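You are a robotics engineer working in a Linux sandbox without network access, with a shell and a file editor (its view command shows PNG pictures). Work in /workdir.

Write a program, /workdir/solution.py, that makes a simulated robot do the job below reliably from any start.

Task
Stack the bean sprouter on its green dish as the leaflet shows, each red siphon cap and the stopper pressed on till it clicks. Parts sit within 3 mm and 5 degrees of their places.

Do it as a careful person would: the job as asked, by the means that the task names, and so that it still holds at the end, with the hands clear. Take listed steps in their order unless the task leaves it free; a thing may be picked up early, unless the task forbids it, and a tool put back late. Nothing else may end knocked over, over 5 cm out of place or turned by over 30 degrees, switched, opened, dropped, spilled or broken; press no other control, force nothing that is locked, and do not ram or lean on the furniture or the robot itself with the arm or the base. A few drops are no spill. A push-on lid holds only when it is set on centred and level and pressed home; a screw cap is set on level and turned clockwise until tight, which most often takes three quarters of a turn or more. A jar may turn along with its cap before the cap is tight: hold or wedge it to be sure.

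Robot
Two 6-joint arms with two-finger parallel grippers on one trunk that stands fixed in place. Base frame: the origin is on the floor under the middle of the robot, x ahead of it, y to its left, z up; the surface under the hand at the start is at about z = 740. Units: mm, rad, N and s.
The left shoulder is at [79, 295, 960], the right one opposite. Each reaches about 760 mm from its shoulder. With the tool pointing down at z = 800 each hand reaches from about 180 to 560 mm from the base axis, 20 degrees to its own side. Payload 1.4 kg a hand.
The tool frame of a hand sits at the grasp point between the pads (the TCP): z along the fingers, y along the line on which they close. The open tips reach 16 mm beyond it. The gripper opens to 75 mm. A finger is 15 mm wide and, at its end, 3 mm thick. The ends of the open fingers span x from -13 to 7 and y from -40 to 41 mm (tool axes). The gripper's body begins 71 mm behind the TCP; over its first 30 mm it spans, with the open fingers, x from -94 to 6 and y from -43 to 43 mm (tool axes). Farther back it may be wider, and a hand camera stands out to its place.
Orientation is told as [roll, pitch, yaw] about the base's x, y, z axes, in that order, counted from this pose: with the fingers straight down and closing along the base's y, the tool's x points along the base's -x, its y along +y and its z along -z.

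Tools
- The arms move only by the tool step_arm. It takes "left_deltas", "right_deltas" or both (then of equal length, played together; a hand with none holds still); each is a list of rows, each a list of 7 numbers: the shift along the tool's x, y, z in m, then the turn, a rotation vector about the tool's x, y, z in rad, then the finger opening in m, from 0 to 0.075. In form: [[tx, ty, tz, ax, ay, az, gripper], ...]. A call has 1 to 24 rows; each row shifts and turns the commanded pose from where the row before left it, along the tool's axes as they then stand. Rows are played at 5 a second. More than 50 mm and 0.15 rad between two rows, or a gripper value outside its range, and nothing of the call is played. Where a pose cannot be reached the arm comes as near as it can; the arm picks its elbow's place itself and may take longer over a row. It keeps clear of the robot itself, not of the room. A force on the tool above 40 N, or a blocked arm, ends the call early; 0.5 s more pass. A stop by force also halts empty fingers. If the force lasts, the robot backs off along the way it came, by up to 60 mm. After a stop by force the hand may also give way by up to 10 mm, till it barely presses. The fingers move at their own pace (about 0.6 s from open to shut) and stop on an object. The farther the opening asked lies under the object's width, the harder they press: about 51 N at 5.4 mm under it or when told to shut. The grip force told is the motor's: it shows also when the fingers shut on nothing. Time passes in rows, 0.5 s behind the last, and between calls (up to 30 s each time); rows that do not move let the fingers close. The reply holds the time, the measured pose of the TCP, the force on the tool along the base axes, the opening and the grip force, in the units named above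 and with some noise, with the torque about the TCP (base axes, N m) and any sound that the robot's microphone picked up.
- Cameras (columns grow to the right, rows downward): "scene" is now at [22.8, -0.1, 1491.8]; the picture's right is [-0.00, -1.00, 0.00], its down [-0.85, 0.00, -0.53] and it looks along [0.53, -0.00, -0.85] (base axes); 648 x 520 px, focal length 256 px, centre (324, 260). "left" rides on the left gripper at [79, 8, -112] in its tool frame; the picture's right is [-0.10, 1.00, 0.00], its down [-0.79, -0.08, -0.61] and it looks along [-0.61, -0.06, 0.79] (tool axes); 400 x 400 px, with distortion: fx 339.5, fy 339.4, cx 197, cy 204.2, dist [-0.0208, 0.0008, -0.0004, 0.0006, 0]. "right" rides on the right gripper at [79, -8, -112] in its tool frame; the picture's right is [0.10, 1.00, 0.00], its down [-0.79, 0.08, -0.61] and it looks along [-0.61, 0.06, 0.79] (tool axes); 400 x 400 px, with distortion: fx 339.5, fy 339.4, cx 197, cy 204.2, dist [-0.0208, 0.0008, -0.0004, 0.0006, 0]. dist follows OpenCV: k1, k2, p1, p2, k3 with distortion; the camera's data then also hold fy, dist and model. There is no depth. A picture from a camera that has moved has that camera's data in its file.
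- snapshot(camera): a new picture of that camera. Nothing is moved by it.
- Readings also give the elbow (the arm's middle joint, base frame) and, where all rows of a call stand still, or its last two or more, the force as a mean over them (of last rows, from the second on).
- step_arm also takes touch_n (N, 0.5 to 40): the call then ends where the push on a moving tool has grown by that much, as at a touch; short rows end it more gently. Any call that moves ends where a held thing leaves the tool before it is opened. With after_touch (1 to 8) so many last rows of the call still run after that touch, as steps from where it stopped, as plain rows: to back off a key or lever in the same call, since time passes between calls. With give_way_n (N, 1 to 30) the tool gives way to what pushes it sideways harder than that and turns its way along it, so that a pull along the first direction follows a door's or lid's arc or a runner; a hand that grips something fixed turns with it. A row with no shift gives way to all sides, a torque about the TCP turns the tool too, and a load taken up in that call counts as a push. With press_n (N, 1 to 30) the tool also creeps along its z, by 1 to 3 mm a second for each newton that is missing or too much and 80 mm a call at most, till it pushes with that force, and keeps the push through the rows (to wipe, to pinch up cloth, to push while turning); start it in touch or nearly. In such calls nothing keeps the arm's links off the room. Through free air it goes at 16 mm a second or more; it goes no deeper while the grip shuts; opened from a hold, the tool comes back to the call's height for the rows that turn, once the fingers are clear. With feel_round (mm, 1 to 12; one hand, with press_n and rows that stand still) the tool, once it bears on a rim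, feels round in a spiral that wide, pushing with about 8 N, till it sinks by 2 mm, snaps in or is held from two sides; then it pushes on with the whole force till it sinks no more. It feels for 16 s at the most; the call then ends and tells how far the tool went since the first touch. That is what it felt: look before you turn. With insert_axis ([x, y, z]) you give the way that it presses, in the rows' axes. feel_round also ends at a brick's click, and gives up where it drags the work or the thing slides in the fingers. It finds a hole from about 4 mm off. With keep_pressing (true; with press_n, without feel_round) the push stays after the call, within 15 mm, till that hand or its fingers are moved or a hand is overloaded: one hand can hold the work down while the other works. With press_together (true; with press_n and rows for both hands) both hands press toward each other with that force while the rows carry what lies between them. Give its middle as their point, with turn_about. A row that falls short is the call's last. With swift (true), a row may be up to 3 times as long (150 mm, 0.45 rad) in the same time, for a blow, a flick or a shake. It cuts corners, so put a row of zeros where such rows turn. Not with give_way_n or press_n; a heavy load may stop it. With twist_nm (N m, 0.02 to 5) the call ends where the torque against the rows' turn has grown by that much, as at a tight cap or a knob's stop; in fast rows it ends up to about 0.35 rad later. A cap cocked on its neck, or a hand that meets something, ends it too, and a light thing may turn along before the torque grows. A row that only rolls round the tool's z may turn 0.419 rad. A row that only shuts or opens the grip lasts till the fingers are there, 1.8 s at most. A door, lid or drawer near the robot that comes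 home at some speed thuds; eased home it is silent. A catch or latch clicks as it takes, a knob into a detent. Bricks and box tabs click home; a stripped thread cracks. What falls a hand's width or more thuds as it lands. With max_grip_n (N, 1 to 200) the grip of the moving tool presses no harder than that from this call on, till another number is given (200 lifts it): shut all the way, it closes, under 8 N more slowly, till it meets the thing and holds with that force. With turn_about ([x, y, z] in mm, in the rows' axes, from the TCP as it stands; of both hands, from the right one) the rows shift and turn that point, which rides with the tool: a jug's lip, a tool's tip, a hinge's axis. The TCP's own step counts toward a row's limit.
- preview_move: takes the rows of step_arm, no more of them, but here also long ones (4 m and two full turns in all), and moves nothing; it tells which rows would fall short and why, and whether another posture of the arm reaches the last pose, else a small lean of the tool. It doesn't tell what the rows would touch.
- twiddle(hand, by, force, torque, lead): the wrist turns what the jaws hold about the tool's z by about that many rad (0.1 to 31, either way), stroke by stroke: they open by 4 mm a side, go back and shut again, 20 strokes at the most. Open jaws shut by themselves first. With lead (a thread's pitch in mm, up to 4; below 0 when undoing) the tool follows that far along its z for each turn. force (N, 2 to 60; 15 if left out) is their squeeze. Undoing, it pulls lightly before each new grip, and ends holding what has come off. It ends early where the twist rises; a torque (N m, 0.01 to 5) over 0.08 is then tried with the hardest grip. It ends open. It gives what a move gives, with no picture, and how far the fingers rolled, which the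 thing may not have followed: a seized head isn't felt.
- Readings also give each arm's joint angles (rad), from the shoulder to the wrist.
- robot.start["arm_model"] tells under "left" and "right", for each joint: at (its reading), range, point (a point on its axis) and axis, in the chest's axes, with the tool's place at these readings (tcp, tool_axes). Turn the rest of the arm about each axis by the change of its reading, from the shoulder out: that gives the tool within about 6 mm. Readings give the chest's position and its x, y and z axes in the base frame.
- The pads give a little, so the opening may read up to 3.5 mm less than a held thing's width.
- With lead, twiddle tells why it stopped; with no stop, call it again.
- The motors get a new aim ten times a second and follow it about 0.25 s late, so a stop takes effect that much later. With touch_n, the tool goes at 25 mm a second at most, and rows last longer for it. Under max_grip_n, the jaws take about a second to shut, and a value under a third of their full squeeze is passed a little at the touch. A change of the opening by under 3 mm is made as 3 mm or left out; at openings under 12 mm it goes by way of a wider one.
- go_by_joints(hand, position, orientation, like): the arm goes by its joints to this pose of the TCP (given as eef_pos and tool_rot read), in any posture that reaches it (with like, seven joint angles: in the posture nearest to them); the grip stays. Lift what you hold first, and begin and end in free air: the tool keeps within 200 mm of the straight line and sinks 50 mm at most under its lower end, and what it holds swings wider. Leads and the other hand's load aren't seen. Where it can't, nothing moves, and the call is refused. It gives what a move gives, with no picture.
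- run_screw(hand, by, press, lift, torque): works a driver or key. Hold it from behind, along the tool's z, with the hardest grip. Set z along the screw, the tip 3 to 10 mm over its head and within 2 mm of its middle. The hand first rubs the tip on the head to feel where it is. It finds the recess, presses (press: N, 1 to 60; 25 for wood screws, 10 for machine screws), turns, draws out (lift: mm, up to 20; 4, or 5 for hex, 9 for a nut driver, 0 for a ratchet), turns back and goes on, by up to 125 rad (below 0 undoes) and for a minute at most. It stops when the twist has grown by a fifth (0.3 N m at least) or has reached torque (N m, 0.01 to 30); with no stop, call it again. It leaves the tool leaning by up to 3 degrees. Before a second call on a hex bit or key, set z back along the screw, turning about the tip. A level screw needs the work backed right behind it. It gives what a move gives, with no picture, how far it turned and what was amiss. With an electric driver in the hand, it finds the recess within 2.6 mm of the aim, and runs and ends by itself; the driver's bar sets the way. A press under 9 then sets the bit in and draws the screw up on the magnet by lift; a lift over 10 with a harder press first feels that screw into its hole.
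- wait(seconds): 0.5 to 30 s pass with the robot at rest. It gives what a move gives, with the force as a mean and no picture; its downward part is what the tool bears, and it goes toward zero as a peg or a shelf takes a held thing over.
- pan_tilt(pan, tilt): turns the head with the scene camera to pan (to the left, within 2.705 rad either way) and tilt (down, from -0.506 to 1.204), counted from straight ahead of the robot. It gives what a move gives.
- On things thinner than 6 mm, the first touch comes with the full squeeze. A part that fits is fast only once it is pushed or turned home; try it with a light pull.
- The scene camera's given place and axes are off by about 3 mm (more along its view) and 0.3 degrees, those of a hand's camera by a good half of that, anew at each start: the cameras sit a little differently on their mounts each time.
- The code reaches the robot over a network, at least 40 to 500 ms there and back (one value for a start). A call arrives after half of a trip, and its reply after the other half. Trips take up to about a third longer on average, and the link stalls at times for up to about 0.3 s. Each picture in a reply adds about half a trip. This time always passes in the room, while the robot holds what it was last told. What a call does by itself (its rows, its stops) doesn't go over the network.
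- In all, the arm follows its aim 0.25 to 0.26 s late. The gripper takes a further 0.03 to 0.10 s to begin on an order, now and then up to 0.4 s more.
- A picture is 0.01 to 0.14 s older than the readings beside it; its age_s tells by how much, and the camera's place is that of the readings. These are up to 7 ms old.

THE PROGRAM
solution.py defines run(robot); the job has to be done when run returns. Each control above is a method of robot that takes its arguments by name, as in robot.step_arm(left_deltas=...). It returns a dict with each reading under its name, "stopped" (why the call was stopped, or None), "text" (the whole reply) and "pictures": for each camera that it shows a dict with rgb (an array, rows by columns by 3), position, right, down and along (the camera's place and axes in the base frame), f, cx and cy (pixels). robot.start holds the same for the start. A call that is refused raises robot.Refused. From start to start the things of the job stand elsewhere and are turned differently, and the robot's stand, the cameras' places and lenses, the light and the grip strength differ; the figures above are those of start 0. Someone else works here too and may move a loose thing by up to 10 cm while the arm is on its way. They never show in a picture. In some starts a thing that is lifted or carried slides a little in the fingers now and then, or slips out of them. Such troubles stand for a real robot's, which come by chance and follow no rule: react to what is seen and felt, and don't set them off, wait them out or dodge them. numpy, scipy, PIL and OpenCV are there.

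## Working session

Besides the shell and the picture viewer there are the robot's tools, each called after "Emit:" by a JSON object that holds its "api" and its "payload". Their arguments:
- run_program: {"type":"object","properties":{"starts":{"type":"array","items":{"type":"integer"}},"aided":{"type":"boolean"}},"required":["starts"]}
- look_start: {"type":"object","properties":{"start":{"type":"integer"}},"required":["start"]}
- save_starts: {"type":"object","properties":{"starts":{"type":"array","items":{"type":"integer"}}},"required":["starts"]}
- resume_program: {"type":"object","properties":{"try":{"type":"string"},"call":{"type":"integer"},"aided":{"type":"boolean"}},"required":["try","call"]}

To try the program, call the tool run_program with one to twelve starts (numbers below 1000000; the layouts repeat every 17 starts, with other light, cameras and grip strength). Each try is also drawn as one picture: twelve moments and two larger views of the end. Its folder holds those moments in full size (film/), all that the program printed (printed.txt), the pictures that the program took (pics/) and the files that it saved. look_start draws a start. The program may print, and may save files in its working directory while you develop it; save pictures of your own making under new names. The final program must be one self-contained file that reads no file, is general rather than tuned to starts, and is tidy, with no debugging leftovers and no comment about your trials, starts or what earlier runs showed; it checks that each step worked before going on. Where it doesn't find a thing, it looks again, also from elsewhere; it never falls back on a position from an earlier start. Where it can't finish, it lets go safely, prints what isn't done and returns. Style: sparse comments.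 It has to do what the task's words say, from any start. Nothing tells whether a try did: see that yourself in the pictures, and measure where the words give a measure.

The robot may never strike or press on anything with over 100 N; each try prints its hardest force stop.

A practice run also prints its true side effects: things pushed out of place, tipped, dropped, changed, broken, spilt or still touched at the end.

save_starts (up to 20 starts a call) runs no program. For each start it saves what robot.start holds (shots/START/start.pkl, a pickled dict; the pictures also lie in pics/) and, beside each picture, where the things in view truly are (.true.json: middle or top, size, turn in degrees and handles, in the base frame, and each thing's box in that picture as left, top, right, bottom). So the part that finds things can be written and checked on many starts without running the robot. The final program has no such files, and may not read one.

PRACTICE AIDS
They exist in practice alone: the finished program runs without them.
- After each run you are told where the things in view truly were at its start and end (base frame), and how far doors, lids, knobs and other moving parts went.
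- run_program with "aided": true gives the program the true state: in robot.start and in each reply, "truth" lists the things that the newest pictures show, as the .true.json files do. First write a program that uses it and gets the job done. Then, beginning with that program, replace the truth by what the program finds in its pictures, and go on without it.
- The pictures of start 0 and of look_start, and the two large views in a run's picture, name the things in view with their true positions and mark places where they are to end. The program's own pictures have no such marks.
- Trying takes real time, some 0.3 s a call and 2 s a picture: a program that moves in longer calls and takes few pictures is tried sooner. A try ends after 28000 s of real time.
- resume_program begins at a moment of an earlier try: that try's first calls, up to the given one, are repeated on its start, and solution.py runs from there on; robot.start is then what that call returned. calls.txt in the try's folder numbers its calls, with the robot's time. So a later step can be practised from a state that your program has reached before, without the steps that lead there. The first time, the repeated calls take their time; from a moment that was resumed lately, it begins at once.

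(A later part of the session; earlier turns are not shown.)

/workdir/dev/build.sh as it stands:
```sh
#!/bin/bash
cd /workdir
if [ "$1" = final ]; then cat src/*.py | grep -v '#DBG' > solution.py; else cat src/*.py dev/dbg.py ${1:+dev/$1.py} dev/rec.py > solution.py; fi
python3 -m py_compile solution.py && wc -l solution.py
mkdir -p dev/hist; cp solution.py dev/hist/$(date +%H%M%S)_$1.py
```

```bash
cd /workdir; dev/build.sh final; awk 'length>120' solution.py | wc -l; grep -n -i -E "dbg|truth|pickle|open\(|start [0-9]|trial" solution.py; grep -n "#" solution.py; python3 -m pyflakes solution.py 2>&1 | head; cat src/a_geo.py src/b_vis.py | grep -v '#DBG'
```

```text
1355 solution.py
0
21:# Geometry
185:# Vision
398:# Arms
733:# The job
python3.13: No module named pyflakes
"""Stacks the bean sprouter on its dish. Units: mm, rad, N."""
import itertools
import re
from contextlib import suppress
from copy import copy
from dataclasses import dataclass, field, replace
from functools import lru_cache

import cv2
import numpy as np
from scipy import ndimage
from scipy.spatial.transform import Rotation

TABLE = 740.0
UP = np.array([0.0, 0.0, 1.0])
FLAT = np.array([1.0, 1.0, 0.0])
DOWN_AXES = np.diag([-1.0, 1.0, -1.0])
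COMPASS = np.array([[np.cos(angle), np.sin(angle), 0] for angle in np.arange(12) * np.pi / 6])


# Geometry

def norm(v):
    return np.linalg.norm(v, axis=-1)


def apart(a, b):
    return norm((a - b) * FLAT)


def unit(v):
    return v / np.maximum(norm(v), 1e-9)[..., None]


def turn(vector):
    return cv2.Rodrigues(np.asarray(vector, float))[0]


def turn_of(matrix):
    return Rotation.from_matrix(matrix).as_rotvec()


def angle_between(a, b):
    return np.arctan2(norm(np.cross(a, b)), a @ b)


def turn_between(a, b):
    return turn(unit(np.cross(a, b)) * angle_between(a, b))


def angle_about(axis, a, b):
    return np.arctan2(np.linalg.det([axis, a, b]), a @ b - (axis @ a) * (axis @ b))


def leaning(yaw, pitch):
    """Tool axes with level jaws and the fingers leaning by pitch toward the heading yaw."""
    return turn(UP * yaw) @ turn([0, -pitch, 0]) @ DOWN_AXES


@dataclass(eq=False)
class Pose:
    pos: np.ndarray
    axes: np.ndarray

    def shifted(self, shift):
        return Pose(self.pos + shift, self.axes)

    def inverse(self):
        return Pose(-self.pos @ self.axes, self.axes.T)

    def carry(self, points):
        return self.pos + points @ self.axes.T


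class Shape:
    """A solid of revolution, given by its section (radius, height) and the corners that show as lines."""

    def __init__(self, name, colour, section, creases=()):
        self.name, self.colour, self.creases = name, colour, creases
        self.section = np.array(section, float)
        self.radius, self.height = self.section.max(0)
        self.small = self.radius < 30
        self.contrast = 0.45 if colour == "red" else 0.7
        self.normals = unit((np.roll(self.section, -1, 0) - self.section)[:, ::-1] * [1, -1])
        solid = np.zeros((250, 350), np.uint8)
        cv2.fillPoly(solid, [np.int32(np.round(5 * self.section)) + [0, 5]], 1)
        self.solid = cv2.erode(solid, np.ones((3, 3))) > 0


SPIGOT = [(59, 0), (61.5, 3), (61.5, 6.8), (66, 6.8)]
BOWL = [(0, 0), *SPIGOT, (66, 44), (64.1, 44), (62.6, 42), (62.6, 9)]
DISH = Shape("dish", "dull green", [(0, 0), (62, 0), (66, 6), (66, 40), (62.6, 40), (61.1, 38), (61.1, 4), (0, 4)], [3])
TRAY = Shape("tray", "white", [*BOWL, (5, 9), (5, 22), (3.5, 24), (1.7, 24), (1.7, 9), (0, 9)], [12])
CAPPED_TRAY = Shape("tray", "white", [*BOWL, (10.2, 9), (10.2, 27.7), (8.3, 30.3), (0, 30.3)])
DOME = [*SPIGOT, (66, 10.3), (18.1, 14), (16.1, 16), (16.1, 26)]
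LID = Shape("lid", "vivid green", [(9, 0), *DOME, (10.7, 26), (9, 24)], [10])
CLOSED_LID = Shape("lid", "vivid green", [(0, 0), *DOME, (13.2, 26), (13.2, 39), (12, 40.3), (0, 40.3)])
CAP = Shape("siphon cap", "red", [(6.7, 0), (10.2, 0), (10.2, 20.7), (8.3, 23.3), (0, 23.3), (0, 19), (5.2, 19),
                                  (5.2, 1.5)], [1, 3, 7])
STOPPER = Shape("stopper", "white", [(0, 0), (7.1, 0), (8.6, 1.5), (8.6, 10), (13.2, 10), (13.2, 23), (12, 24.3),
                                     (0, 24.3)], [1, 4])


@dataclass(eq=False)
class Thing:
    """A part in its place. A sighting also tells the share of edges that match and the way it is least sure of."""
    shape: Shape
    foot: np.ndarray
    axis: np.ndarray = field(default_factory=UP.copy)
    match: float = 0.0
    doubt: np.ndarray = field(default_factory=UP.copy)

    def at(self, height):
        return self.foot + self.axis * height

    @property
    def middle(self):
        return self.at(self.shape.height / 2)

    @property
    def tilt(self):
        return angle_between(self.axis, UP)

    @property
    def toppled(self):
        return self.tilt > 0.9

    @property
    def bottom(self):
        return self.foot[2] + (self.shape.section @ [-np.sin(self.tilt), self.axis[2]]).min()

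    @property
    def top(self):
        return self.foot[2] + (self.shape.section @ [np.sin(self.tilt), self.axis[2]]).max()

    def shifted(self, shift):
        return replace(self, foot=self.foot + shift)

    def carried(self, pose):
        return replace(self, foot=pose.carry(self.foot), axis=pose.axes @ self.axis)

    def pointing(self, axis):
        return replace(self, foot=self.middle - axis * self.shape.height / 2, axis=axis)

    def hull(self):
        """Points round both ends of the cylinder that holds the thing."""
        angles = np.arange(24) * np.pi / 12
        ring = self.shape.radius * np.c_[np.cos(angles), np.sin(angles)] @ np.linalg.svd(self.axis[None])[2][1:]
        return np.vstack([end + ring * k for end in (self.foot, self.at(self.shape.height)) for k in (0.4, 1)])

    def outline(self, eye, spacing):
        """Points and tangents of the contours that face an eye, hidden ones included."""
        section, normals = self.shape.section, self.shape.normals
        rise = self.axis @ (eye - self.foot)
        away, toward = norm(eye - self.at(rise)), unit(eye - self.at(rise))
        points, tangents = [], []
        for k, ((r, z), (next_r, next_z)) in enumerate(zip(section, np.roll(section, -1, 0))):
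            if r == 0:
                continue
            before, after = normals[k - 1], normals[k]
            a = np.linspace(0, 2 * np.pi, max(16, int(2 * np.pi * r / spacing)), endpoint=False)
            sight = np.c_[away * np.cos(a) - r, np.full(len(a), rise - z)]
            faces = (sight @ before > 0).astype(int) + (sight @ after > 0)
            convex = before[0] * after[1] > before[1] * after[0]
            a = a[(faces == 1) & convex | (faces == 2) & (k in self.shape.creases)]
            points.append(np.c_[r * np.cos(a), r * np.sin(a), np.full(len(a), z)])
            tangents.append(np.c_[-np.sin(a), np.cos(a), np.zeros(len(a))])
            if next_r == r and next_z - z > 5 and away > r:
                heights = np.arange(z + 0.5, next_z, spacing)[:, None]
                for side in (-1, 1):
                    points.append([r * r / away, side * r * np.sqrt(1 - (r / away) ** 2), 0] + heights * UP)
                    tangents.append(0 * heights + UP)
        frame = np.array([toward, np.cross(self.axis, toward), self.axis])
        return self.foot + np.vstack(points) @ frame, np.vstack(tangents) @ frame

    def hides(self, eye, points):
        rays, start = unit(eye - points), points - self.foot
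        t = np.arange(0.4, 150, 0.8)
        z = (start @ self.axis)[:, None] + (rays @ self.axis)[:, None] * t
        rr = (start * start).sum(1)[:, None] + 2 * (start * rays).sum(1)[:, None] * t + t * t - z * z
        rows, columns = np.int32(5 * z + 5.5), np.int32(5 * np.sqrt(np.maximum(rr, 0)) + 0.5)
        return self.shape.solid[np.clip(rows, 0, 249), np.minimum(columns, 349)].any(1)


# Vision

CELL = 2.0
MAP = np.dstack(np.meshgrid(np.arange(160, 860, CELL), np.arange(-700, 660, CELL), 0.0, indexing="ij"))


def disc(radius):
    size = 2 * int(radius) + 1
    return cv2.getStructuringElement(cv2.MORPH_ELLIPSE, (size, size))


def ramp(value, low, high):
    return np.clip((value - low) / (high - low), 0, 1)


def camera_pose(picture):
    axes = np.array([picture["right"], picture["down"], picture["along"]]).T
    return Pose(np.array(picture["position"], float), turn(turn_of(axes)))


class View:
    """A picture with its camera. Pixels that are not free are hidden by something and are left out."""

    def __init__(self, picture, camera):
        self.eye, self.axes = camera.pos, camera.axes
        self.focal = np.array([picture["f"], picture.get("fy", picture["f"])])
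        self.centre = np.array([picture["cx"], picture["cy"]])
        self.dist = np.array(picture.get("dist", np.zeros(5)), float)
        r, g, b = cv2.split(cv2.GaussianBlur(np.float32(picture["rgb"]), (0, 0), 0.8))
        total = r + g + b + 1
        self.tones = np.dstack([total / 3, 1.5 * (r - g), 1.5 * ((r + g) / 2 - b)])
        self.free = np.ones(r.shape, bool)
        purple, warm = (r - 2 * g + b) / total, (r - b) / total
        pale = (abs(purple) < 0.04) & (abs(warm) < 0.09) & (total > 1.25 * np.median(total))
        warm = warm - (np.median(warm[pale]) if pale.sum() > 100 else 0)
        green, vivid = ramp(-purple, 0.04, 0.08) * ramp((g - r) / total, -0.02, 0.02), ramp(-purple, 0.22, 0.32)
        self.colours = {
            "red": ramp(purple, 0.1, 0.26),
            "dull green": green * (1 - 0.35 * vivid),
            "vivid green": green * (0.65 + 0.35 * vivid),
            "blue": ramp(-warm, 0.06, 0.14),
            "white": ramp(abs(purple), 0.07, 0.035) * ramp(abs(warm), 0.13, 0.05)
            * ramp(total / np.median(total), 0.55, 0.85)}

    def project(self, points):
        c = (points - self.eye) @ self.axes
        x, y = c[..., 0] / np.maximum(c[..., 2], 1), c[..., 1] / np.maximum(c[..., 2], 1)
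        k1, k2, p1, p2, k3 = self.dist
        rr = np.minimum(x * x + y * y, 1.5)
        k = 1 + rr * (k1 + rr * (k2 + rr * k3))
        bent = [x * k + 2 * p1 * x * y + p2 * (rr + 2 * x * x), y * k + p1 * (rr + 2 * y * y) + 2 * p2 * x * y]
        return np.stack(bent, -1) * self.focal + self.centre

    def ray(self, pixel):
        xy = ((pixel - self.centre) / self.focal).reshape(1, 1, 2)
        return unit(self.axes @ np.append(cv2.undistortPoints(xy, np.eye(3), self.dist), 1))

    def at_height(self, point, z):
        """The point at a given height on the line of sight through another."""
        return self.eye + (point - self.eye) * (z - self.eye[2]) / (point - self.eye)[2]

    def scale(self, thing):
        return self.focal[0] / norm(thing.middle - self.eye)

    @staticmethod
    def sample(image, pixels):
        return cv2.remap(image, np.float32(pixels), None, cv2.INTER_LINEAR, borderMode=cv2.BORDER_REPLICATE)

    def shows(self, pixels):
        size = np.array(self.free.shape[::-1])
        index = np.int32(np.round(np.clip(pixels, 0, size - 1)))
        return ((pixels > 3) & (pixels < size - 4)).all(-1) & self.free[index[..., 1], index[..., 0]]

    def cover(self, points, margin=0):
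        """The pixels within the convex hull of some points."""
        mask = np.zeros(self.free.shape, np.uint8)
        pixels = np.int32(np.round(np.clip(self.project(points), -9999, 9999)))
        cv2.fillConvexPoly(mask, cv2.convexHull(pixels), 1)
        return cv2.dilate(mask, disc(margin)) > 0

    def silhouette(self, thing, margin=0):
        return self.cover(thing.outline(self.eye, 4)[0], margin)

    def without(self, things, margin=3.0):
        view = copy(self)
        for thing in things:
            view.free = view.free & ~self.silhouette(thing, 1 + margin * self.scale(thing))
        return view

    def tint(self, thing):
        """The share of a thing's silhouette that has its colour."""
        inside = self.silhouette(thing) & self.free
        return self.colours[thing.shape.colour][inside].sum() / (inside.sum() + 1)

    def spots(self, shape, floor=TABLE):
        """Places where a patch of the shape's colour and size stands out, the likeliest first."""
        pixels = self.project(MAP + UP * (floor + shape.height / 2))
        seen = np.float32(self.shows(pixels))
        colour = self.sample(self.colours[shape.colour], pixels) * seen
        rim = shape.radius + 0.35 * shape.height
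        kernels = [np.float32(disc(r / CELL)) for r in (shape.radius, rim, rim + 14)]
        sums, areas = ([cv2.filter2D(image, -1, k, borderType=cv2.BORDER_CONSTANT) for k in kernels]
                       for image in (colour, seen))
        score = (sums[0] / np.maximum(areas[0], 0.6 * kernels[0].sum())
                 - (sums[2] - sums[1]) / (areas[2] - areas[1] + 1) * (1.5 if shape.small else 0.7))
        found = []
        while score.max() > shape.contrast and len(found) < 6:
            place = MAP.reshape(-1, 3)[score.argmax()]
            found.append(Thing(shape, place + UP * floor, match=score.max()))
            score[norm(MAP - place) < 1.7 * shape.radius] = 0
        return found

    def contour(self, thing, spacing, others=()):
        """The visible contour of a thing: points, their pixels and the normals in the picture."""
        points, tangents = thing.outline(self.eye, spacing / self.scale(thing))
        for other in (thing, *others):
            keep = ~other.hides(self.eye, points)
            points, tangents = points[keep], tangents[keep]
        pixels = self.project(points)
        return points, pixels, unit(self.project(points + 0.2 * tangents) - pixels)[:, ::-1] * [1, -1]

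    def search(self, thing, within, others=()):
        """Shifts a thing across the picture, by some mm at most, to where edges and colour match best."""
        small, reach = thing.shape.small, int(within * self.scale(thing)) + 1
        _, pixels, normals = self.contour(thing, 2 if small else 4, others)
        near = (abs(pixels - self.centre) < self.centre + reach).all(1)
        if not near.any():
            return thing
        pixels, normals = np.int32(np.round(pixels[near])), normals[near]
        bins = np.int32(np.round(np.arctan2(normals[:, 1], normals[:, 0]) / np.pi * 12)) % 12
        window = np.dstack(np.meshgrid(*map(np.arange, pixels.min(0) - reach, pixels.max(0) + reach + 1)))
        tones = cv2.GaussianBlur(self.sample(self.tones, window), (0, 0), 1)
        gx, gy = cv2.Sobel(tones, cv2.CV_32F, 1, 0) / 8, cv2.Sobel(tones, cv2.CV_32F, 0, 1) / 8
        strength = np.hypot(norm(gx), norm(gy)) + 1e-3
        weight = (0.2 + cv2.dilate(self.sample(self.colours[thing.shape.colour], window), disc(3))) * self.shows(window)
        score = np.zeros((2 * reach + 1, 2 * reach + 1))
        for k in range(12):
            across = norm(gx * np.cos(k * np.pi / 12) + gy * np.sin(k * np.pi / 12))
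            edge = np.float32((across / strength) ** 12 * across / (across + 6) * weight)
            edge = cv2.GaussianBlur(cv2.dilate(edge, disc(1)), (0, 0), 1 if small else 1.5)
            for x, y in pixels[bins == k] - pixels.min(0):
                score += edge[y:y + 2 * reach + 1, x:x + 2 * reach + 1]
        shift = np.array(np.unravel_index(score.argmax(), score.shape))[::-1] - reach
        swing = turn_between(thing.middle - self.eye, self.ray(self.project(thing.middle) + shift))
        return thing.shifted(self.eye + swing @ (thing.middle - self.eye) - thing.middle)

    def edges(self, pixels, normals, reach):
        """How far along each normal the nearest clear edge lies, and how clear it is."""
        steps = np.arange(-reach - 1, reach + 1.01, 0.5)
        line = pixels[:, None] + normals[:, None] * steps[:, None]
        tones = self.sample(self.tones, line)
        slope = norm(tones[:, 2:] - tones[:, :-2]) * self.shows(line[:, 1:-1])
        a, b, c, steps = slope[:, :-2], slope[:, 1:-1], slope[:, 2:], steps[2:-2]
        peak = (b >= a) & (b > c) & (a > 0) & (c > 0)
        best = np.arange(len(pixels)), (np.sqrt(b) * peak * np.exp(-(steps / reach) ** 2)).argmax(1)
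        a, b, c, peak = a[best], b[best], c[best], peak[best]
        offsets = steps[best[1]] + peak * 0.25 * (a - c) / np.minimum(a - 2 * b + c, -1e-6)
        return offsets, peak * b * b / (b * b + 64) * self.shows(pixels)

    def fit(self, guess, tilt, others=(), slide=20.0, reach=None):
        """Fits a thing's contour to the edges; tilt and slide tell how far off the guess may be."""
        thing, prior = guess, np.repeat([slide, tilt], [3, 2]) ** -2.0
        for span in np.round(np.geomspace(reach or (5 if guess.shape.small else 9), 1.6, 7)):
            points, pixels, normals = self.contour(thing, 1.5 if thing.shape.small else 3, others)
            shown = self.shows(pixels).sum()
            if shown < 15:
                return replace(guess, match=0.0)
            offsets, clear = self.edges(pixels, normals, span)
            hinges = np.linalg.svd(thing.axis[None])[2][1:]
            motions = [*np.eye(3), *(np.cross(hinge, points - thing.foot) for hinge in hinges)]
            slopes = np.array([((self.project(points + 1e-3 * m) - pixels) * normals).sum(1) for m in motions]).T * 1e3
            back = np.r_[guess.foot - thing.foot, hinges @ np.cross(thing.axis, guess.axis)]
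            step = np.zeros(5)
            for share in (1, 0.5, 0.3, 0.25):
                weights = clear / (1 + ((offsets - slopes @ step) / (share * span)) ** 2) ** 2 / (0.5 * span) ** 2
                step = np.linalg.solve(slopes.T * weights @ slopes + np.diag(prior),
                                       slopes.T * weights @ offsets + prior * back)
            hits = (abs(offsets - slopes @ step) < 1) & (clear > 0.2)
            doubt = np.linalg.eigh(slopes[hits, :3].T @ slopes[hits, :3])[1][:, 0]
            thing = Thing(thing.shape, thing.foot + step[:3], turn(step[3:] @ hinges) @ thing.axis,
                          hits.sum() / max(shown, 0.3 * len(pixels)), doubt)
        return thing

    def locate(self, guess, within, tilt, others=()):
        """The thing near a guess, or None where the picture does not show it."""
        thing = self.fit(self.search(guess, within, others), tilt, others)
        return thing if thing.match > 0.35 and self.tint(thing) > 0.25 else None

    def support(self, thing):
        """How much of the picture speaks for a sighting. Of a cap's ends, just the open one looks dark."""
        facing = thing.axis @ unit(self.eye - thing.middle)
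        if thing.shape is CAP and abs(facing) > 0.35:
            end = self.project(thing.at(CAP.height * (facing > 0)))
            light = self.sample(self.tones, end[None, None])[0, 0, 0] / np.median(self.tones[self.silhouette(thing), 0])
            if light < 0.45 if facing > 0 else light > 0.8:
                return -np.inf
        return (thing.match - 0.5) * self.shows(self.contour(thing, 1.5)[1]).sum()

    def examine(self, guess, within):
        """Like locate, for a thing that may have tilted or toppled."""
        if guess.shape.small:
            found = [self.locate(guess.pointing(axis), within, 0.01) for axis in (UP, -UP)]
            axes = [*COMPASS, *unit(COMPASS + 0.55 * UP)] if guess.shape is STOPPER else COMPASS
        else:
            found = [self.locate(guess, within, 0.05)]
            axes = unit(UP + np.vstack([0.15 * COMPASS, 0.37 * COMPASS]))
        bar = max((thing.match + 0.12 for thing in found if thing), default=0.55)
        if bar < 0.88:
            tilted = [self.locate(guess.pointing(axis), within, 0.15) for axis in axes]
            found += [thing for thing in tilted if thing and thing.match > bar]
        return max(filter(None, found), default=None,
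                   key=lambda thing: self.support(thing) * (1.25 if thing.axis @ guess.axis > 0.9 else 1))
```

View /workdir/runs/043_start1015/film.png

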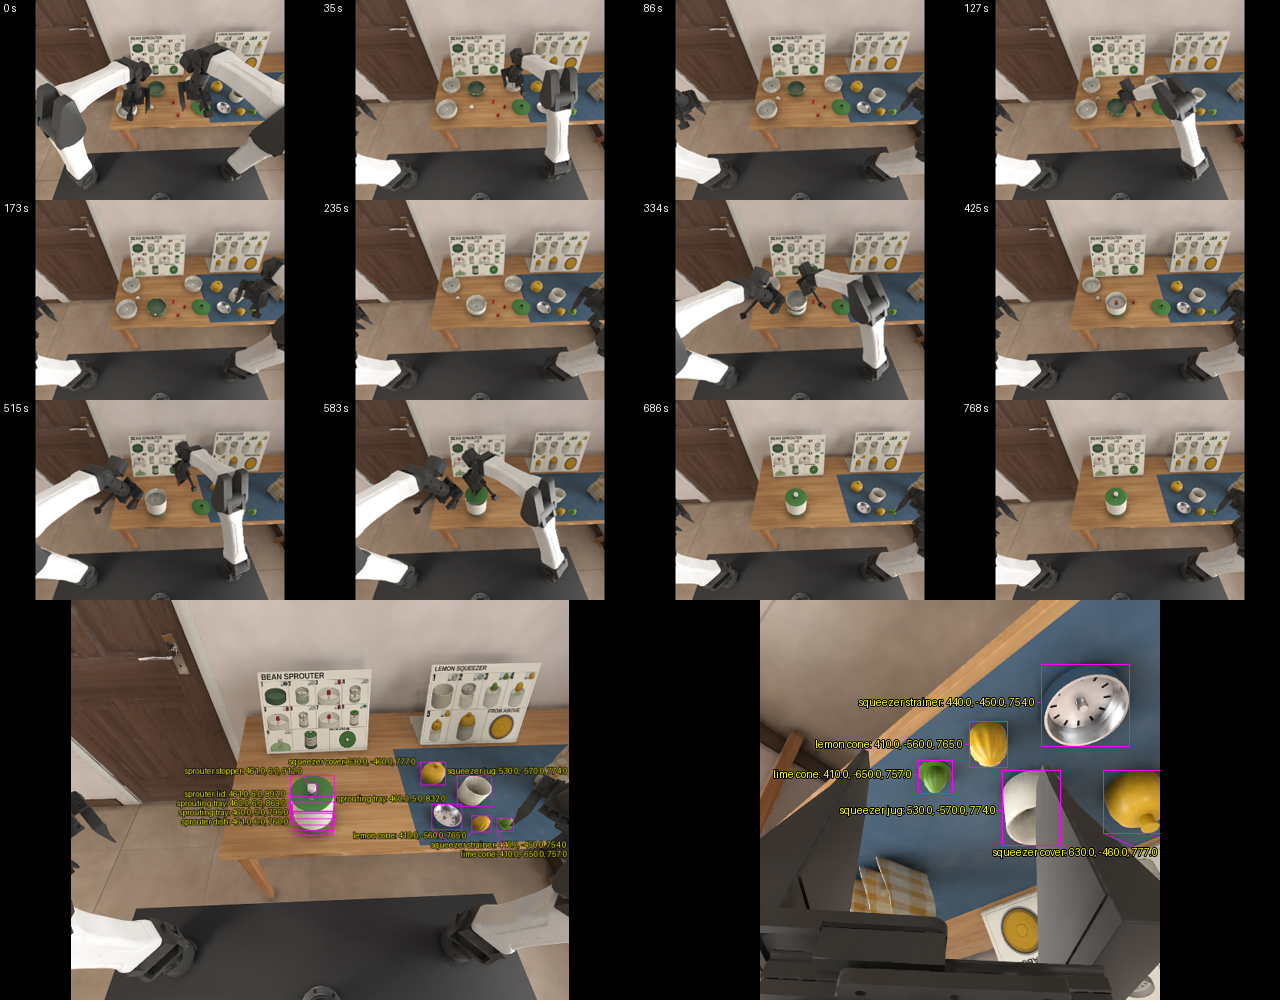

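```bash
cd /workdir; cat src/*.py | grep -v '#DBG' | cmp - solution.py && echo "final build in place"; md5sum solution.py; ls runs | tail -3
```

```text
final build in place
253528ce0845613bc6c5707e2f11611b  solution.py
043_start125
043_start200004
043_start67
```

Emit:
{"api": "run_program", "payload": {"starts": [300001,300002,300003,300004,300005,300006,300007,300008,300009,300010,300011,300012]}}

```text
start 300001: the program ran to its end; ended at 830 s after 419 calls; force stops 0; side effects: none; picture: runs/044_start300001/film.png
truly, at the start (base frame, mm): sprouter dish middle [510.0, 70.0, 760.0], turned -90.0 degrees; sprouting tray middle [397.0, 276.0, 762.0], turned -5.0 degrees; sprouting tray middle [607.0, 351.0, 762.0], turned 32.0 degrees; sprouting tray middle [634.0, -119.0, 762.0], turned -59.0 degrees; sprouter lid middle [425.0, -168.0, 753.0], turned -179.0 degrees; siphon cap middle [622.0, 84.0, 751.0], turned -59.0 degrees; siphon cap middle [529.0, 217.0, 751.0], turned -1.0 degrees; siphon cap middle [699.0, 181.0, 751.0], turned 168.0 degrees; sprouter stopper middle [300.0, 100.0, 752.0], turned 57.0 degrees; squeezer strainer middle [390.0, -350.0, 754.0], turned -90.0 degrees
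truly, at the end (base frame, mm): sprouter dish middle [417.0, -1.0, 760.0], turned -93.0 degrees; sprouting tray middle [417.0, 0.0, 795.0], turned -31.0 degrees; sprouting tray middle [416.0, 0.0, 832.0], turned -23.0 degrees; sprouting tray middle [416.0, 0.0, 869.0], turned -13.0 degrees; sprouter lid middle [417.0, -1.0, 897.0], turned -159.0 degrees; sprouter stopper middle [417.0, -1.0, 912.0], turned 39.0 degrees; lemon cone middle [360.0, -460.0, 765.0], turned -90.0 degrees; lime cone middle [360.0, -550.0, 757.0], turned -90.0 degrees; squeezer strainer middle [390.0, -350.0, 754.0], turned -90.0 degrees; squeezer jug middle [480.0, -470.0, 774.0], turned -90.0 degrees; squeezer cover middle [580.0, -360.0, 777.0], turned -90.0 degrees

start 300002: the program ran to its end; ended at 773 s after 425 calls; force stops 0; side effects: none; picture: runs/044_start300002/film.png
truly, at the start (base frame, mm): sprouter dish middle [558.0, 103.0, 760.0], turned -120.0 degrees; sprouting tray middle [388.0, 312.0, 762.0], turned 155.0 degrees; sprouting tray middle [567.0, 326.0, 762.0], turned -89.0 degrees; sprouting tray middle [613.0, -101.0, 762.0], turned 72.0 degrees; sprouter lid middle [359.0, -115.0, 753.0], turned 35.0 degrees; siphon cap middle [559.0, 222.0, 751.0], turned -178.0 degrees; siphon cap middle [304.0, 9.0, 751.0], turned 66.0 degrees; siphon cap middle [379.0, 91.0, 751.0], turned 169.0 degrees; sprouter stopper middle [488.0, -182.0, 752.0], turned 96.0 degrees; squeezer strainer middle [390.0, -350.0, 754.0], turned -90.0 degrees
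truly, at the end (base frame, mm): sprouter dish middle [479.0, 9.0, 760.0], turned -136.0 degrees; sprouting tray middle [479.0, 10.0, 795.0], turned 127.0 degrees; sprouting tray middle [478.0, 10.0, 832.0], turned -119.0 degrees; sprouting tray middle [478.0, 9.0, 869.0], turned 108.0 degrees; sprouter lid middle [480.0, 9.0, 897.0], turned 54.0 degrees; sprouter stopper middle [480.0, 9.0, 912.0], turned 116.0 degrees; lemon cone middle [360.0, -460.0, 765.0], turned -90.0 degrees; lime cone middle [360.0, -550.0, 757.0], turned -90.0 degrees; squeezer strainer middle [390.0, -350.0, 754.0], turned -90.0 degrees; squeezer jug middle [480.0, -470.0, 774.0], turned -90.0 degrees; squeezer cover middle [580.0, -360.0, 777.0], turned -90.0 degrees

start 300003: the program ran to its end; ended at 811 s after 457 calls; force stops 0; side effects: none; picture: runs/044_start300003/film.png
truly, at the start (base frame, mm): sprouter dish middle [636.0, 54.0, 760.0], turned 86.0 degrees; sprouting tray middle [441.0, 295.0, 762.0], turned 139.0 degrees; sprouting tray middle [655.0, 274.0, 762.0], turned -123.0 degrees; sprouting tray middle [675.0, -137.0, 762.0], turned 14.0 degrees; sprouter lid middle [493.0, -154.0, 753.0], turned 172.0 degrees; siphon cap middle [410.0, 13.0, 751.0], turned -157.0 degrees; siphon cap middle [438.0, 129.0, 751.0], turned 142.0 degrees; siphon cap middle [390.0, 81.0, 751.0], turned -114.0 degrees; sprouter stopper middle [474.0, 12.0, 752.0], turned -110.0 degrees; squeezer strainer middle [440.0, -350.0, 754.0], turned -90.0 degrees; lemon cone middle [410.0, -460.0, 765.0], turned -90.0 degrees
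truly, at the end (base frame, mm): sprouter dish middle [523.0, 3.0, 760.0], turned 52.0 degrees; sprouting tray middle [522.0, 3.0, 795.0], turned 117.0 degrees; sprouting tray middle [521.0, 4.0, 832.0], turned -173.0 degrees; sprouting tray middle [523.0, 3.0, 869.0], turned 42.0 degrees; sprouter lid middle [523.0, 2.0, 897.0], turned -173.0 degrees; sprouter stopper middle [523.0, 2.0, 912.0], turned -95.0 degrees; lemon cone middle [410.0, -460.0, 765.0], turned -90.0 degrees; lime cone middle [410.0, -550.0, 757.0], turned -90.0 degrees; squeezer strainer middle [440.0, -350.0, 754.0], turned -90.0 degrees; squeezer jug middle [530.0, -470.0, 774.0], turned -90.0 degrees
Setback: the stopper is not where it was

start 300004: the program ran to its end; ended at 853 s after 503 calls; force stops 0; side effects: none; picture: runs/044_start300004/film.png
truly, at the start (base frame, mm): sprouter dish middle [511.0, 131.0, 760.0], turned -90.0 degrees; sprouting tray middle [394.0, 380.0, 762.0], turned -3.0 degrees; sprouting tray middle [584.0, 299.0, 762.0], turned -106.0 degrees; sprouting tray middle [646.0, -103.0, 762.0], turned 106.0 degrees; sprouter lid middle [375.0, -60.0, 753.0], turned -112.0 degrees; siphon cap middle [379.0, 279.0, 751.0], turned -31.0 degrees; siphon cap middle [509.0, -21.0, 751.0], turned -133.0 degrees; siphon cap middle [526.0, -106.0, 751.0], turned -88.0 degrees; sprouter stopper middle [381.0, 193.0, 752.0], turned 178.0 degrees; lemon cone middle [360.0, -410.0, 765.0], turned -90.0 degrees; lime cone middle [360.0, -500.0, 757.0], turned -90.0 degrees; squeezer strainer middle [390.0, -300.0, 754.0], turned -90.0 degrees; squeezer jug middle [480.0, -420.0, 774.0], turned -90.0 degrees; squeezer cover middle [580.0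, -310.0, 777.0], turned -90.0 degrees
truly, at the end (base frame, mm): sprouter dish middle [464.0, 81.0, 760.0], turned -87.0 degrees; sprouting tray middle [463.0, 82.0, 795.0], turned -34.0 degrees; sprouting tray middle [463.0, 81.0, 832.0], turned -132.0 degrees; sprouting tray middle [463.0, 81.0, 869.0], turned 143.0 degrees; sprouter lid middle [464.0, 80.0, 897.0], turned -91.0 degrees; sprouter stopper middle [464.0, 80.0, 912.0], turned 117.0 degrees; lime cone middle [360.0, -500.0, 757.0], turned -90.0 degrees; lemon cone middle [360.0, -410.0, 765.0], turned -90.0 degrees; squeezer jug middle [480.0, -420.0, 774.0], turned -90.0 degrees; squeezer strainer middle [390.0, -300.0, 754.0], turned -90.0 degrees; squeezer cover middle [580.0, -310.0, 777.0], turned -90.0 degrees

start 300005: the program ran to its end; ended at 795 s after 426 calls; force stops 0; side effects: none; picture: runs/044_start300005/film.png
truly, at the start (base frame, mm): sprouter dish middle [503.0, 38.0, 760.0], turned -2.0 degrees; sprouting tray middle [311.0, 301.0, 762.0], turned -11.0 degrees; sprouting tray middle [515.0, 353.0, 762.0], turned -31.0 degrees; sprouting tray middle [559.0, -176.0, 762.0], turned 108.0 degrees; sprouter lid middle [354.0, -175.0, 753.0], turned 31.0 degrees; siphon cap middle [330.0, 38.0, 751.0], turned -86.0 degrees; siphon cap middle [622.0, 151.0, 751.0], turned 18.0 degrees; siphon cap middle [289.0, 122.0, 751.0], turned -21.0 degrees; sprouter stopper middle [407.0, 139.0, 752.0], turned 153.0 degrees; squeezer strainer middle [340.0, -350.0, 754.0], turned -90.0 degrees; squeezer cover middle [530.0, -360.0, 777.0], turned -90.0 degrees
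truly, at the end (base frame, mm): sprouter dish middle [453.0, -21.0, 760.0], turned -10.0 degrees; sprouting tray middle [452.0, -20.0, 795.0], turned -28.0 degrees; sprouting tray middle [452.0, -20.0, 869.0], turned -65.0 degrees; sprouting tray middle [452.0, -20.0, 832.0], turned 128.0 degrees; sprouter lid middle [453.0, -18.0, 897.0], turned 44.0 degrees; sprouter stopper middle [453.0, -18.0, 912.0], turned 147.0 degrees; lemon cone middle [310.0, -460.0, 765.0], turned -90.0 degrees; lime cone middle [310.0, -550.0, 757.0], turned -90.0 degrees; squeezer jug middle [430.0, -470.0, 774.0], turned -90.0 degrees; squeezer strainer middle [340.0, -350.0, 754.0], turned -90.0 degrees; squeezer cover middle [530.0, -360.0, 777.0], turned -90.0 degrees

start 300006: the program ran to its end; ended at 809 s after 452 calls; force stops 0; side effects: none; picture: runs/044_start300006/film.png
truly, at the start (base frame, mm): sprouter dish middle [598.0, -52.0, 760.0], turned 26.0 degrees; sprouting tray middle [417.0, 121.0, 762.0], turned 91.0 degrees; sprouting tray middle [610.0, 233.0, 762.0], turned 75.0 degrees; sprouting tray middle [589.0, -241.0, 762.0], turned -177.0 degrees; sprouter lid middle [425.0, -307.0, 753.0], turned 12.0 degrees; siphon cap middle [468.0, 4.0, 751.0], turned 100.0 degrees; siphon cap middle [468.0, -157.0, 751.0], turned 168.0 degrees; siphon cap middle [389.0, -50.0, 751.0], turned 136.0 degrees; sprouter stopper middle [461.0, -64.0, 752.0], turned 85.0 degrees; squeezer strainer middle [440.0, -450.0, 754.0], turned -90.0 degrees; lemon cone middle [410.0, -560.0, 765.0], turned -90.0 degrees; squeezer cover middle [630.0, -460.0, 777.0], turned -90.0 degrees
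truly, at the end (base frame, mm): sprouter dish middle [516.0, -11.0, 760.0], turned 47.0 degrees; sprouting tray middle [515.0, -11.0, 795.0], turned 88.0 degrees; sprouting tray middle [516.0, -12.0, 869.0], turned 50.0 degrees; sprouting tray middle [515.0, -12.0, 832.0], turned -155.0 degrees; sprouter lid middle [516.0, -11.0, 897.0], turned 46.0 degrees; sprouter stopper middle [516.0, -11.0, 912.0], turned 84.0 degrees; lemon cone middle [410.0, -560.0, 765.0], turned -90.0 degrees; squeezer strainer middle [440.0, -450.0, 754.0], turned -90.0 degrees; lime cone middle [410.0, -650.0, 757.0], turned -90.0 degrees; squeezer jug middle [530.0, -570.0, 774.0], turned -90.0 degrees; squeezer cover middle [630.0, -460.0, 777.0], turned -90.0 degrees

start 300007: the program ran to its end; ended at 735 s after 404 calls; force stops 0; side effects: none; picture: runs/044_start300007/film.png
truly, at the start (base frame, mm): sprouter dish middle [547.0, 52.0, 760.0], turned -67.0 degrees; sprouting tray middle [302.0, 242.0, 762.0], turned -5.0 degrees; sprouting tray middle [524.0, 246.0, 762.0], turned 26.0 degrees; sprouting tray middle [523.0, -254.0, 762.0], turned 92.0 degrees; sprouter lid middle [344.0, -228.0, 753.0], turned 73.0 degrees; siphon cap middle [300.0, -63.0, 751.0], turned -117.0 degrees; siphon cap middle [411.0, 123.0, 751.0], turned 31.0 degrees; siphon cap middle [341.0, 86.0, 751.0], turned 129.0 degrees; sprouter stopper middle [361.0, -23.0, 752.0], turned 164.0 degrees; squeezer strainer middle [340.0, -400.0, 754.0], turned -90.0 degrees; squeezer cover middle [530.0, -410.0, 777.0], turned -90.0 degrees; lemon cone middle [310.0, -510.0, 765.0], turned -90.0 degrees
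truly, at the end (base frame, mm): sprouter dish middle [479.0, 2.0, 760.0], turned -85.0 degrees; sprouting tray middle [477.0, 2.0, 795.0], turned -14.0 degrees; sprouting tray middle [477.0, 3.0, 832.0], turned 9.0 degrees; sprouting tray middle [478.0, 3.0, 869.0], turned 120.0 degrees; sprouter lid middle [479.0, 4.0, 897.0], turned 94.0 degrees; sprouter stopper middle [479.0, 4.0, 912.0], turned -173.0 degrees; lemon cone middle [310.0, -510.0, 765.0], turned -90.0 degrees; lime cone middle [310.0, -600.0, 757.0], turned -90.0 degrees; squeezer strainer middle [340.0, -400.0, 754.0], turned -90.0 degrees; squeezer jug middle [430.0, -520.0, 774.0], turned -90.0 degrees; squeezer cover middle [530.0, -410.0, 777.0], turned -90.0 degrees

start 300008: the program ran to its end; ended at 911 s after 452 calls; force stops 0; side effects: none; picture: runs/044_start300008/film.png
truly, at the start (base frame, mm): sprouter dish middle [489.0, 106.0, 760.0], turned -76.0 degrees; sprouting tray middle [323.0, 291.0, 762.0], turned 85.0 degrees; sprouting tray middle [553.0, 305.0, 762.0], turned 72.0 degrees; sprouting tray middle [546.0, -150.0, 762.0], turned 92.0 degrees; sprouter lid middle [354.0, -188.0, 753.0], turned -68.0 degrees; siphon cap middle [486.0, -4.0, 751.0], turned -173.0 degrees; siphon cap middle [412.0, -44.0, 751.0], turned 140.0 degrees; siphon cap middle [356.0, -23.0, 751.0], turned -114.0 degrees; sprouter stopper middle [276.0, -68.0, 752.0], turned 7.0 degrees; squeezer strainer middle [340.0, -350.0, 754.0], turned -90.0 degrees; squeezer cover middle [530.0, -360.0, 777.0], turned -90.0 degrees; lemon cone middle [310.0, -460.0, 765.0], turned -90.0 degrees; squeezer jug middle [430.0, -470.0, 774.0], turned -90.0 degrees
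truly, at the end (base frame, mm): sprouter dish middle [470.0, 21.0, 760.0], turned -78.0 degrees; sprouting tray middle [469.0, 22.0, 795.0], turned 62.0 degrees; sprouting tray middle [468.0, 22.0, 832.0], turned 46.0 degrees; sprouting tray middle [469.0, 22.0, 869.0], turned 103.0 degrees; sprouter lid middle [470.0, 22.0, 897.0], turned -51.0 degrees; sprouter stopper middle [470.0, 22.0, 912.0], turned 32.0 degrees; lemon cone middle [310.0, -460.0, 765.0], turned -90.0 degrees; lime cone middle [310.0, -550.0, 757.0], turned -90.0 degrees; squeezer strainer middle [340.0, -350.0, 754.0], turned -90.0 degrees; squeezer jug middle [430.0, -470.0, 774.0], turned -90.0 degrees; squeezer cover middle [530.0, -360.0, 777.0], turned -90.0 degrees

start 300009: the program ran to its end; ended at 828 s after 452 calls; force stops 0; side effects: none; picture: runs/044_start300009/film.png
truly, at the start (base frame, mm): sprouter dish middle [606.0, 71.0, 760.0], turned 157.0 degrees; sprouting tray middle [407.0, 368.0, 762.0], turned 171.0 degrees; sprouting tray middle [644.0, 333.0, 762.0], turned 136.0 degrees; sprouting tray middle [651.0, -122.0, 762.0], turned -107.0 degrees; sprouter lid middle [438.0, -135.0, 753.0], turned 82.0 degrees; siphon cap middle [522.0, 428.0, 751.0], turned -168.0 degrees; siphon cap middle [468.0, 108.0, 751.0], turned -65.0 degrees; siphon cap middle [424.0, 109.0, 751.0], turned 37.0 degrees; sprouter stopper middle [378.0, 19.0, 752.0], turned 142.0 degrees; squeezer strainer middle [440.0, -300.0, 754.0], turned -90.0 degrees; lemon cone middle [410.0, -410.0, 765.0], turned -90.0 degrees
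truly, at the end (base frame, mm): sprouter dish middle [426.0, 29.0, 760.0], turned 133.0 degrees; sprouting tray middle [425.0, 30.0, 795.0], turned 138.0 degrees; sprouting tray middle [424.0, 30.0, 832.0], turned 99.0 degrees; sprouting tray middle [424.0, 29.0, 869.0], turned -81.0 degrees; sprouter lid middle [426.0, 28.0, 897.0], turned 100.0 degrees; sprouter stopper middle [426.0, 28.0, 912.0], turned 148.0 degrees; lemon cone middle [410.0, -410.0, 765.0], turned -90.0 degrees; lime cone middle [410.0, -500.0, 757.0], turned -90.0 degrees; squeezer strainer middle [440.0, -300.0, 754.0], turned -90.0 degrees; squeezer jug middle [530.0, -420.0, 774.0], turned -90.0 degrees

start 300010: the program ran to its end; ended at 803 s after 467 calls; force stops 0; side effects: none; picture: runs/044_start300010/film.png
truly, at the start (base frame, mm): sprouter dish middle [577.0, -44.0, 760.0], turned 87.0 degrees; sprouting tray middle [423.0, 158.0, 762.0], turned -65.0 degrees; sprouting tray middle [617.0, 203.0, 762.0], turned 96.0 degrees; sprouting tray middle [642.0, -232.0, 762.0], turned 8.0 degrees; sprouter lid middle [383.0, -271.0, 753.0], turned -155.0 degrees; siphon cap middle [393.0, -58.0, 751.0], turned 103.0 degrees; siphon cap middle [319.0, -41.0, 751.0], turned -16.0 degrees; siphon cap middle [400.0, 22.0, 751.0], turned 48.0 degrees; sprouter stopper middle [533.0, -227.0, 752.0], turned -67.0 degrees; squeezer strainer middle [390.0, -450.0, 754.0], turned -90.0 degrees; squeezer cover middle [580.0, -460.0, 777.0], turned -90.0 degrees; squeezer jug middle [480.0, -570.0, 774.0], turned -90.0 degrees
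truly, at the end (base frame, mm): sprouter dish middle [455.0, -3.0, 760.0], turned 111.0 degrees; sprouting tray middle [454.0, -3.0, 795.0], turned -72.0 degrees; sprouting tray middle [455.0, -2.0, 832.0], turned 55.0 degrees; sprouting tray middle [455.0, -2.0, 869.0], turned 69.0 degrees; sprouter lid middle [455.0, -1.0, 897.0], turned -126.0 degrees; sprouter stopper middle [455.0, -1.0, 912.0], turned -40.0 degrees; lemon cone middle [360.0, -560.0, 765.0], turned -90.0 degrees; squeezer strainer middle [390.0, -450.0, 754.0], turned -90.0 degrees; lime cone middle [360.0, -650.0, 757.0], turned -90.0 degrees; squeezer jug middle [480.0, -570.0, 774.0], turned -90.0 degrees; squeezer cover middle [580.0, -460.0, 777.0], turned -90.0 degrees

start 300011: the program ran to its end; ended at 940 s after 451 calls; force stops 0; side effects: none; picture: runs/044_start300011/film.png
truly, at the start (base frame, mm): sprouter dish middle [625.0, 6.0, 760.0], turned -6.0 degrees; sprouting tray middle [455.0, 205.0, 762.0], turned -137.0 degrees; sprouting tray middle [670.0, 194.0, 762.0], turned 77.0 degrees; sprouting tray middle [662.0, -285.0, 762.0], turned -43.0 degrees; sprouter lid middle [462.0, -306.0, 753.0], turned -17.0 degrees; siphon cap middle [467.0, -192.0, 751.0], turned -169.0 degrees; siphon cap middle [403.0, -137.0, 751.0], turned 124.0 degrees; siphon cap middle [510.0, -117.0, 751.0], turned 154.0 degrees; sprouter stopper middle [469.0, 40.0, 752.0], turned 61.0 degrees; squeezer strainer middle [440.0, -450.0, 754.0], turned -90.0 degrees
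truly, at the end (base frame, mm): sprouter dish middle [460.0, 9.0, 760.0], turned 30.0 degrees; sprouting tray middle [459.0, 8.0, 795.0], turned -150.0 degrees; sprouting tray middle [460.0, 8.0, 869.0], turned 45.0 degrees; sprouting tray middle [459.0, 8.0, 832.0], turned 13.0 degrees; sprouter lid middle [461.0, 8.0, 897.0], turned 20.0 degrees; sprouter stopper middle [461.0, 8.0, 912.0], turned 60.0 degrees; lemon cone middle [410.0, -560.0, 765.0], turned -90.0 degrees; squeezer strainer middle [440.0, -450.0, 754.0], turned -90.0 degrees; lime cone middle [410.0, -650.0, 757.0], turned -90.0 degrees; squeezer jug middle [530.0, -570.0, 774.0], turned -90.0 degrees; squeezer cover middle [630.0, -460.0, 777.0], turned -90.0 degrees

start 300012: the program ran to its end; ended at 882 s after 466 calls; force stops 0; side effects: none; picture: runs/044_start300012/film.png
truly, at the start (base frame, mm): sprouter dish middle [481.0, 45.0, 760.0], turned -91.0 degrees; sprouting tray middle [375.0, 243.0, 762.0], turned -87.0 degrees; sprouting tray middle [563.0, 257.0, 762.0], turned -71.0 degrees; sprouting tray middle [574.0, -180.0, 762.0], turned -177.0 degrees; sprouter lid middle [368.0, -157.0, 753.0], turned -161.0 degrees; siphon cap middle [268.0, 27.0, 751.0], turned 149.0 degrees; siphon cap middle [619.0, 96.0, 751.0], turned -31.0 degrees; siphon cap middle [316.0, 139.0, 751.0], turned 77.0 degrees; sprouter stopper middle [586.0, -18.0, 752.0], turned 117.0 degrees; squeezer strainer middle [340.0, -350.0, 754.0], turned -90.0 degrees; squeezer cover middle [530.0, -360.0, 777.0], turned -90.0 degrees; lemon cone middle [310.0, -460.0, 765.0], turned -90.0 degrees; squeezer jug middle [430.0, -470.0, 774.0], turned -90.0 degrees
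truly, at the end (base frame, mm): sprouter dish middle [410.0, 12.0, 760.0], turned -88.0 degrees; sprouting tray middle [408.0, 12.0, 795.0], turned -105.0 degrees; sprouting tray middle [409.0, 12.0, 832.0], turned -93.0 degrees; sprouting tray middle [410.0, 13.0, 869.0], turned -141.0 degrees; sprouter lid middle [410.0, 14.0, 897.0], turned -146.0 degrees; sprouter stopper middle [410.0, 14.0, 912.0], turned -176.0 degrees; lemon cone middle [310.0, -460.0, 765.0], turned -90.0 degrees; lime cone middle [310.0, -550.0, 757.0], turned -90.0 degrees; squeezer jug middle [430.0, -470.0, 774.0], turned -90.0 degrees; squeezer strainer middle [340.0, -350.0, 754.0], turned -90.0 degrees; squeezer cover middle [530.0, -360.0, 777.0], turned -90.0 degrees
```

```bash
cd /workdir; cat dev/t50.py; cat dev/lib.py | head -40; python3 dev/t50.py 044 | head; for d in runs/044*; do echo -n "$(basename $d) snaps: $(grep -c snap\\b $d/calls.txt) "; cat $d/printed.txt | tr '\n' ';'; echo; done; head -5 runs/044_start300005/calls.txt; ls runs/044_start300005/pics | tail -24
```

```text
import glob,sys,cv2,json,re,numpy as np
rows=[]
for d in sorted(glob.glob('/workdir/runs/%s*'%sys.argv[1])):
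    fs=sorted(glob.glob(d+'/pics/*.png'),key=lambda f:int(f.split('/')[-1].split('_')[0]))
    sc=[f for f in fs if 'scene' in f][-9:]
    last=cv2.imread(sc[-1]).astype(int)
    g=(2*last[...,1]-last[...,0]-last[...,2]>50).astype(np.uint8); g[:,420:]=0
    n,l,s,c=cv2.connectedComponentsWithStats(g); x,y=c[1+s[1:,4].argmax()].astype(int)
    row=[cv2.resize(cv2.imread(f)[y-30:y+60,x-45:x+45],(130,130),interpolation=cv2.INTER_CUBIC) for f in sc]
    row+=[cv2.resize(cv2.imread([f for f in fs if k in f][-1])[0:260,70:330],(130,130),interpolation=cv2.INTER_AREA) for k in ('left','right')]
    r=np.hstack(row); cv2.putText(r,d.split('start')[1],(2,14),0,.5,(0,255,255)); rows.append(r)
cv2.imwrite('/workdir/m0.png',np.vstack(rows))
import glob
exec(compile(''.join(open(f).read() for f in sorted(glob.glob('/workdir/src/*.py')))+open('/workdir/dev/dbg.py').read(),'/workdir/dev/all.py','exec'))
open('/workdir/dev/all.py','w').write(''.join(open(f).read() for f in sorted(glob.glob('/workdir/src/*.py')))+open('/workdir/dev/dbg.py').read())
_KEEP=True
SH={'sprouter dish':DISH,'sprouting tray':TRAY,'sprouter lid':LID,'siphon cap':CAP,'sprouter stopper':STOPPER}
044_start300001 snaps: 0 
044_start300002 snaps: 0 
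044_start300003 snaps: 0 Setback: the stopper is not where it was;
044_start300004 snaps: 0 
044_start300005 snaps: 0 
044_start300006 snaps: 0 
044_start300007 snaps: 0 
044_start300008 snaps: 0 
044_start300009 snaps: 0 
044_start300010 snaps: 0 
044_start300011 snaps: 0 
044_start300012 snaps: 0 
1 4.8 s step_arm
2 10.3 s step_arm
3 12.0 s step_arm
4 12.1 s snapshot
5 19.0 s step_arm
436_left.json
436_left.png
438_left.json
438_left.png
440_left.json
440_left.png
442_left.json
442_left.png
444_left.json
444_left.png
447_left.json
447_left.png
449_left.json
449_left.png
456_scene.json
456_scene.png
459_left.json
459_left.png
460_left.json
460_left.png
463_right.json
463_right.png
464_right.json
464_right.png
```

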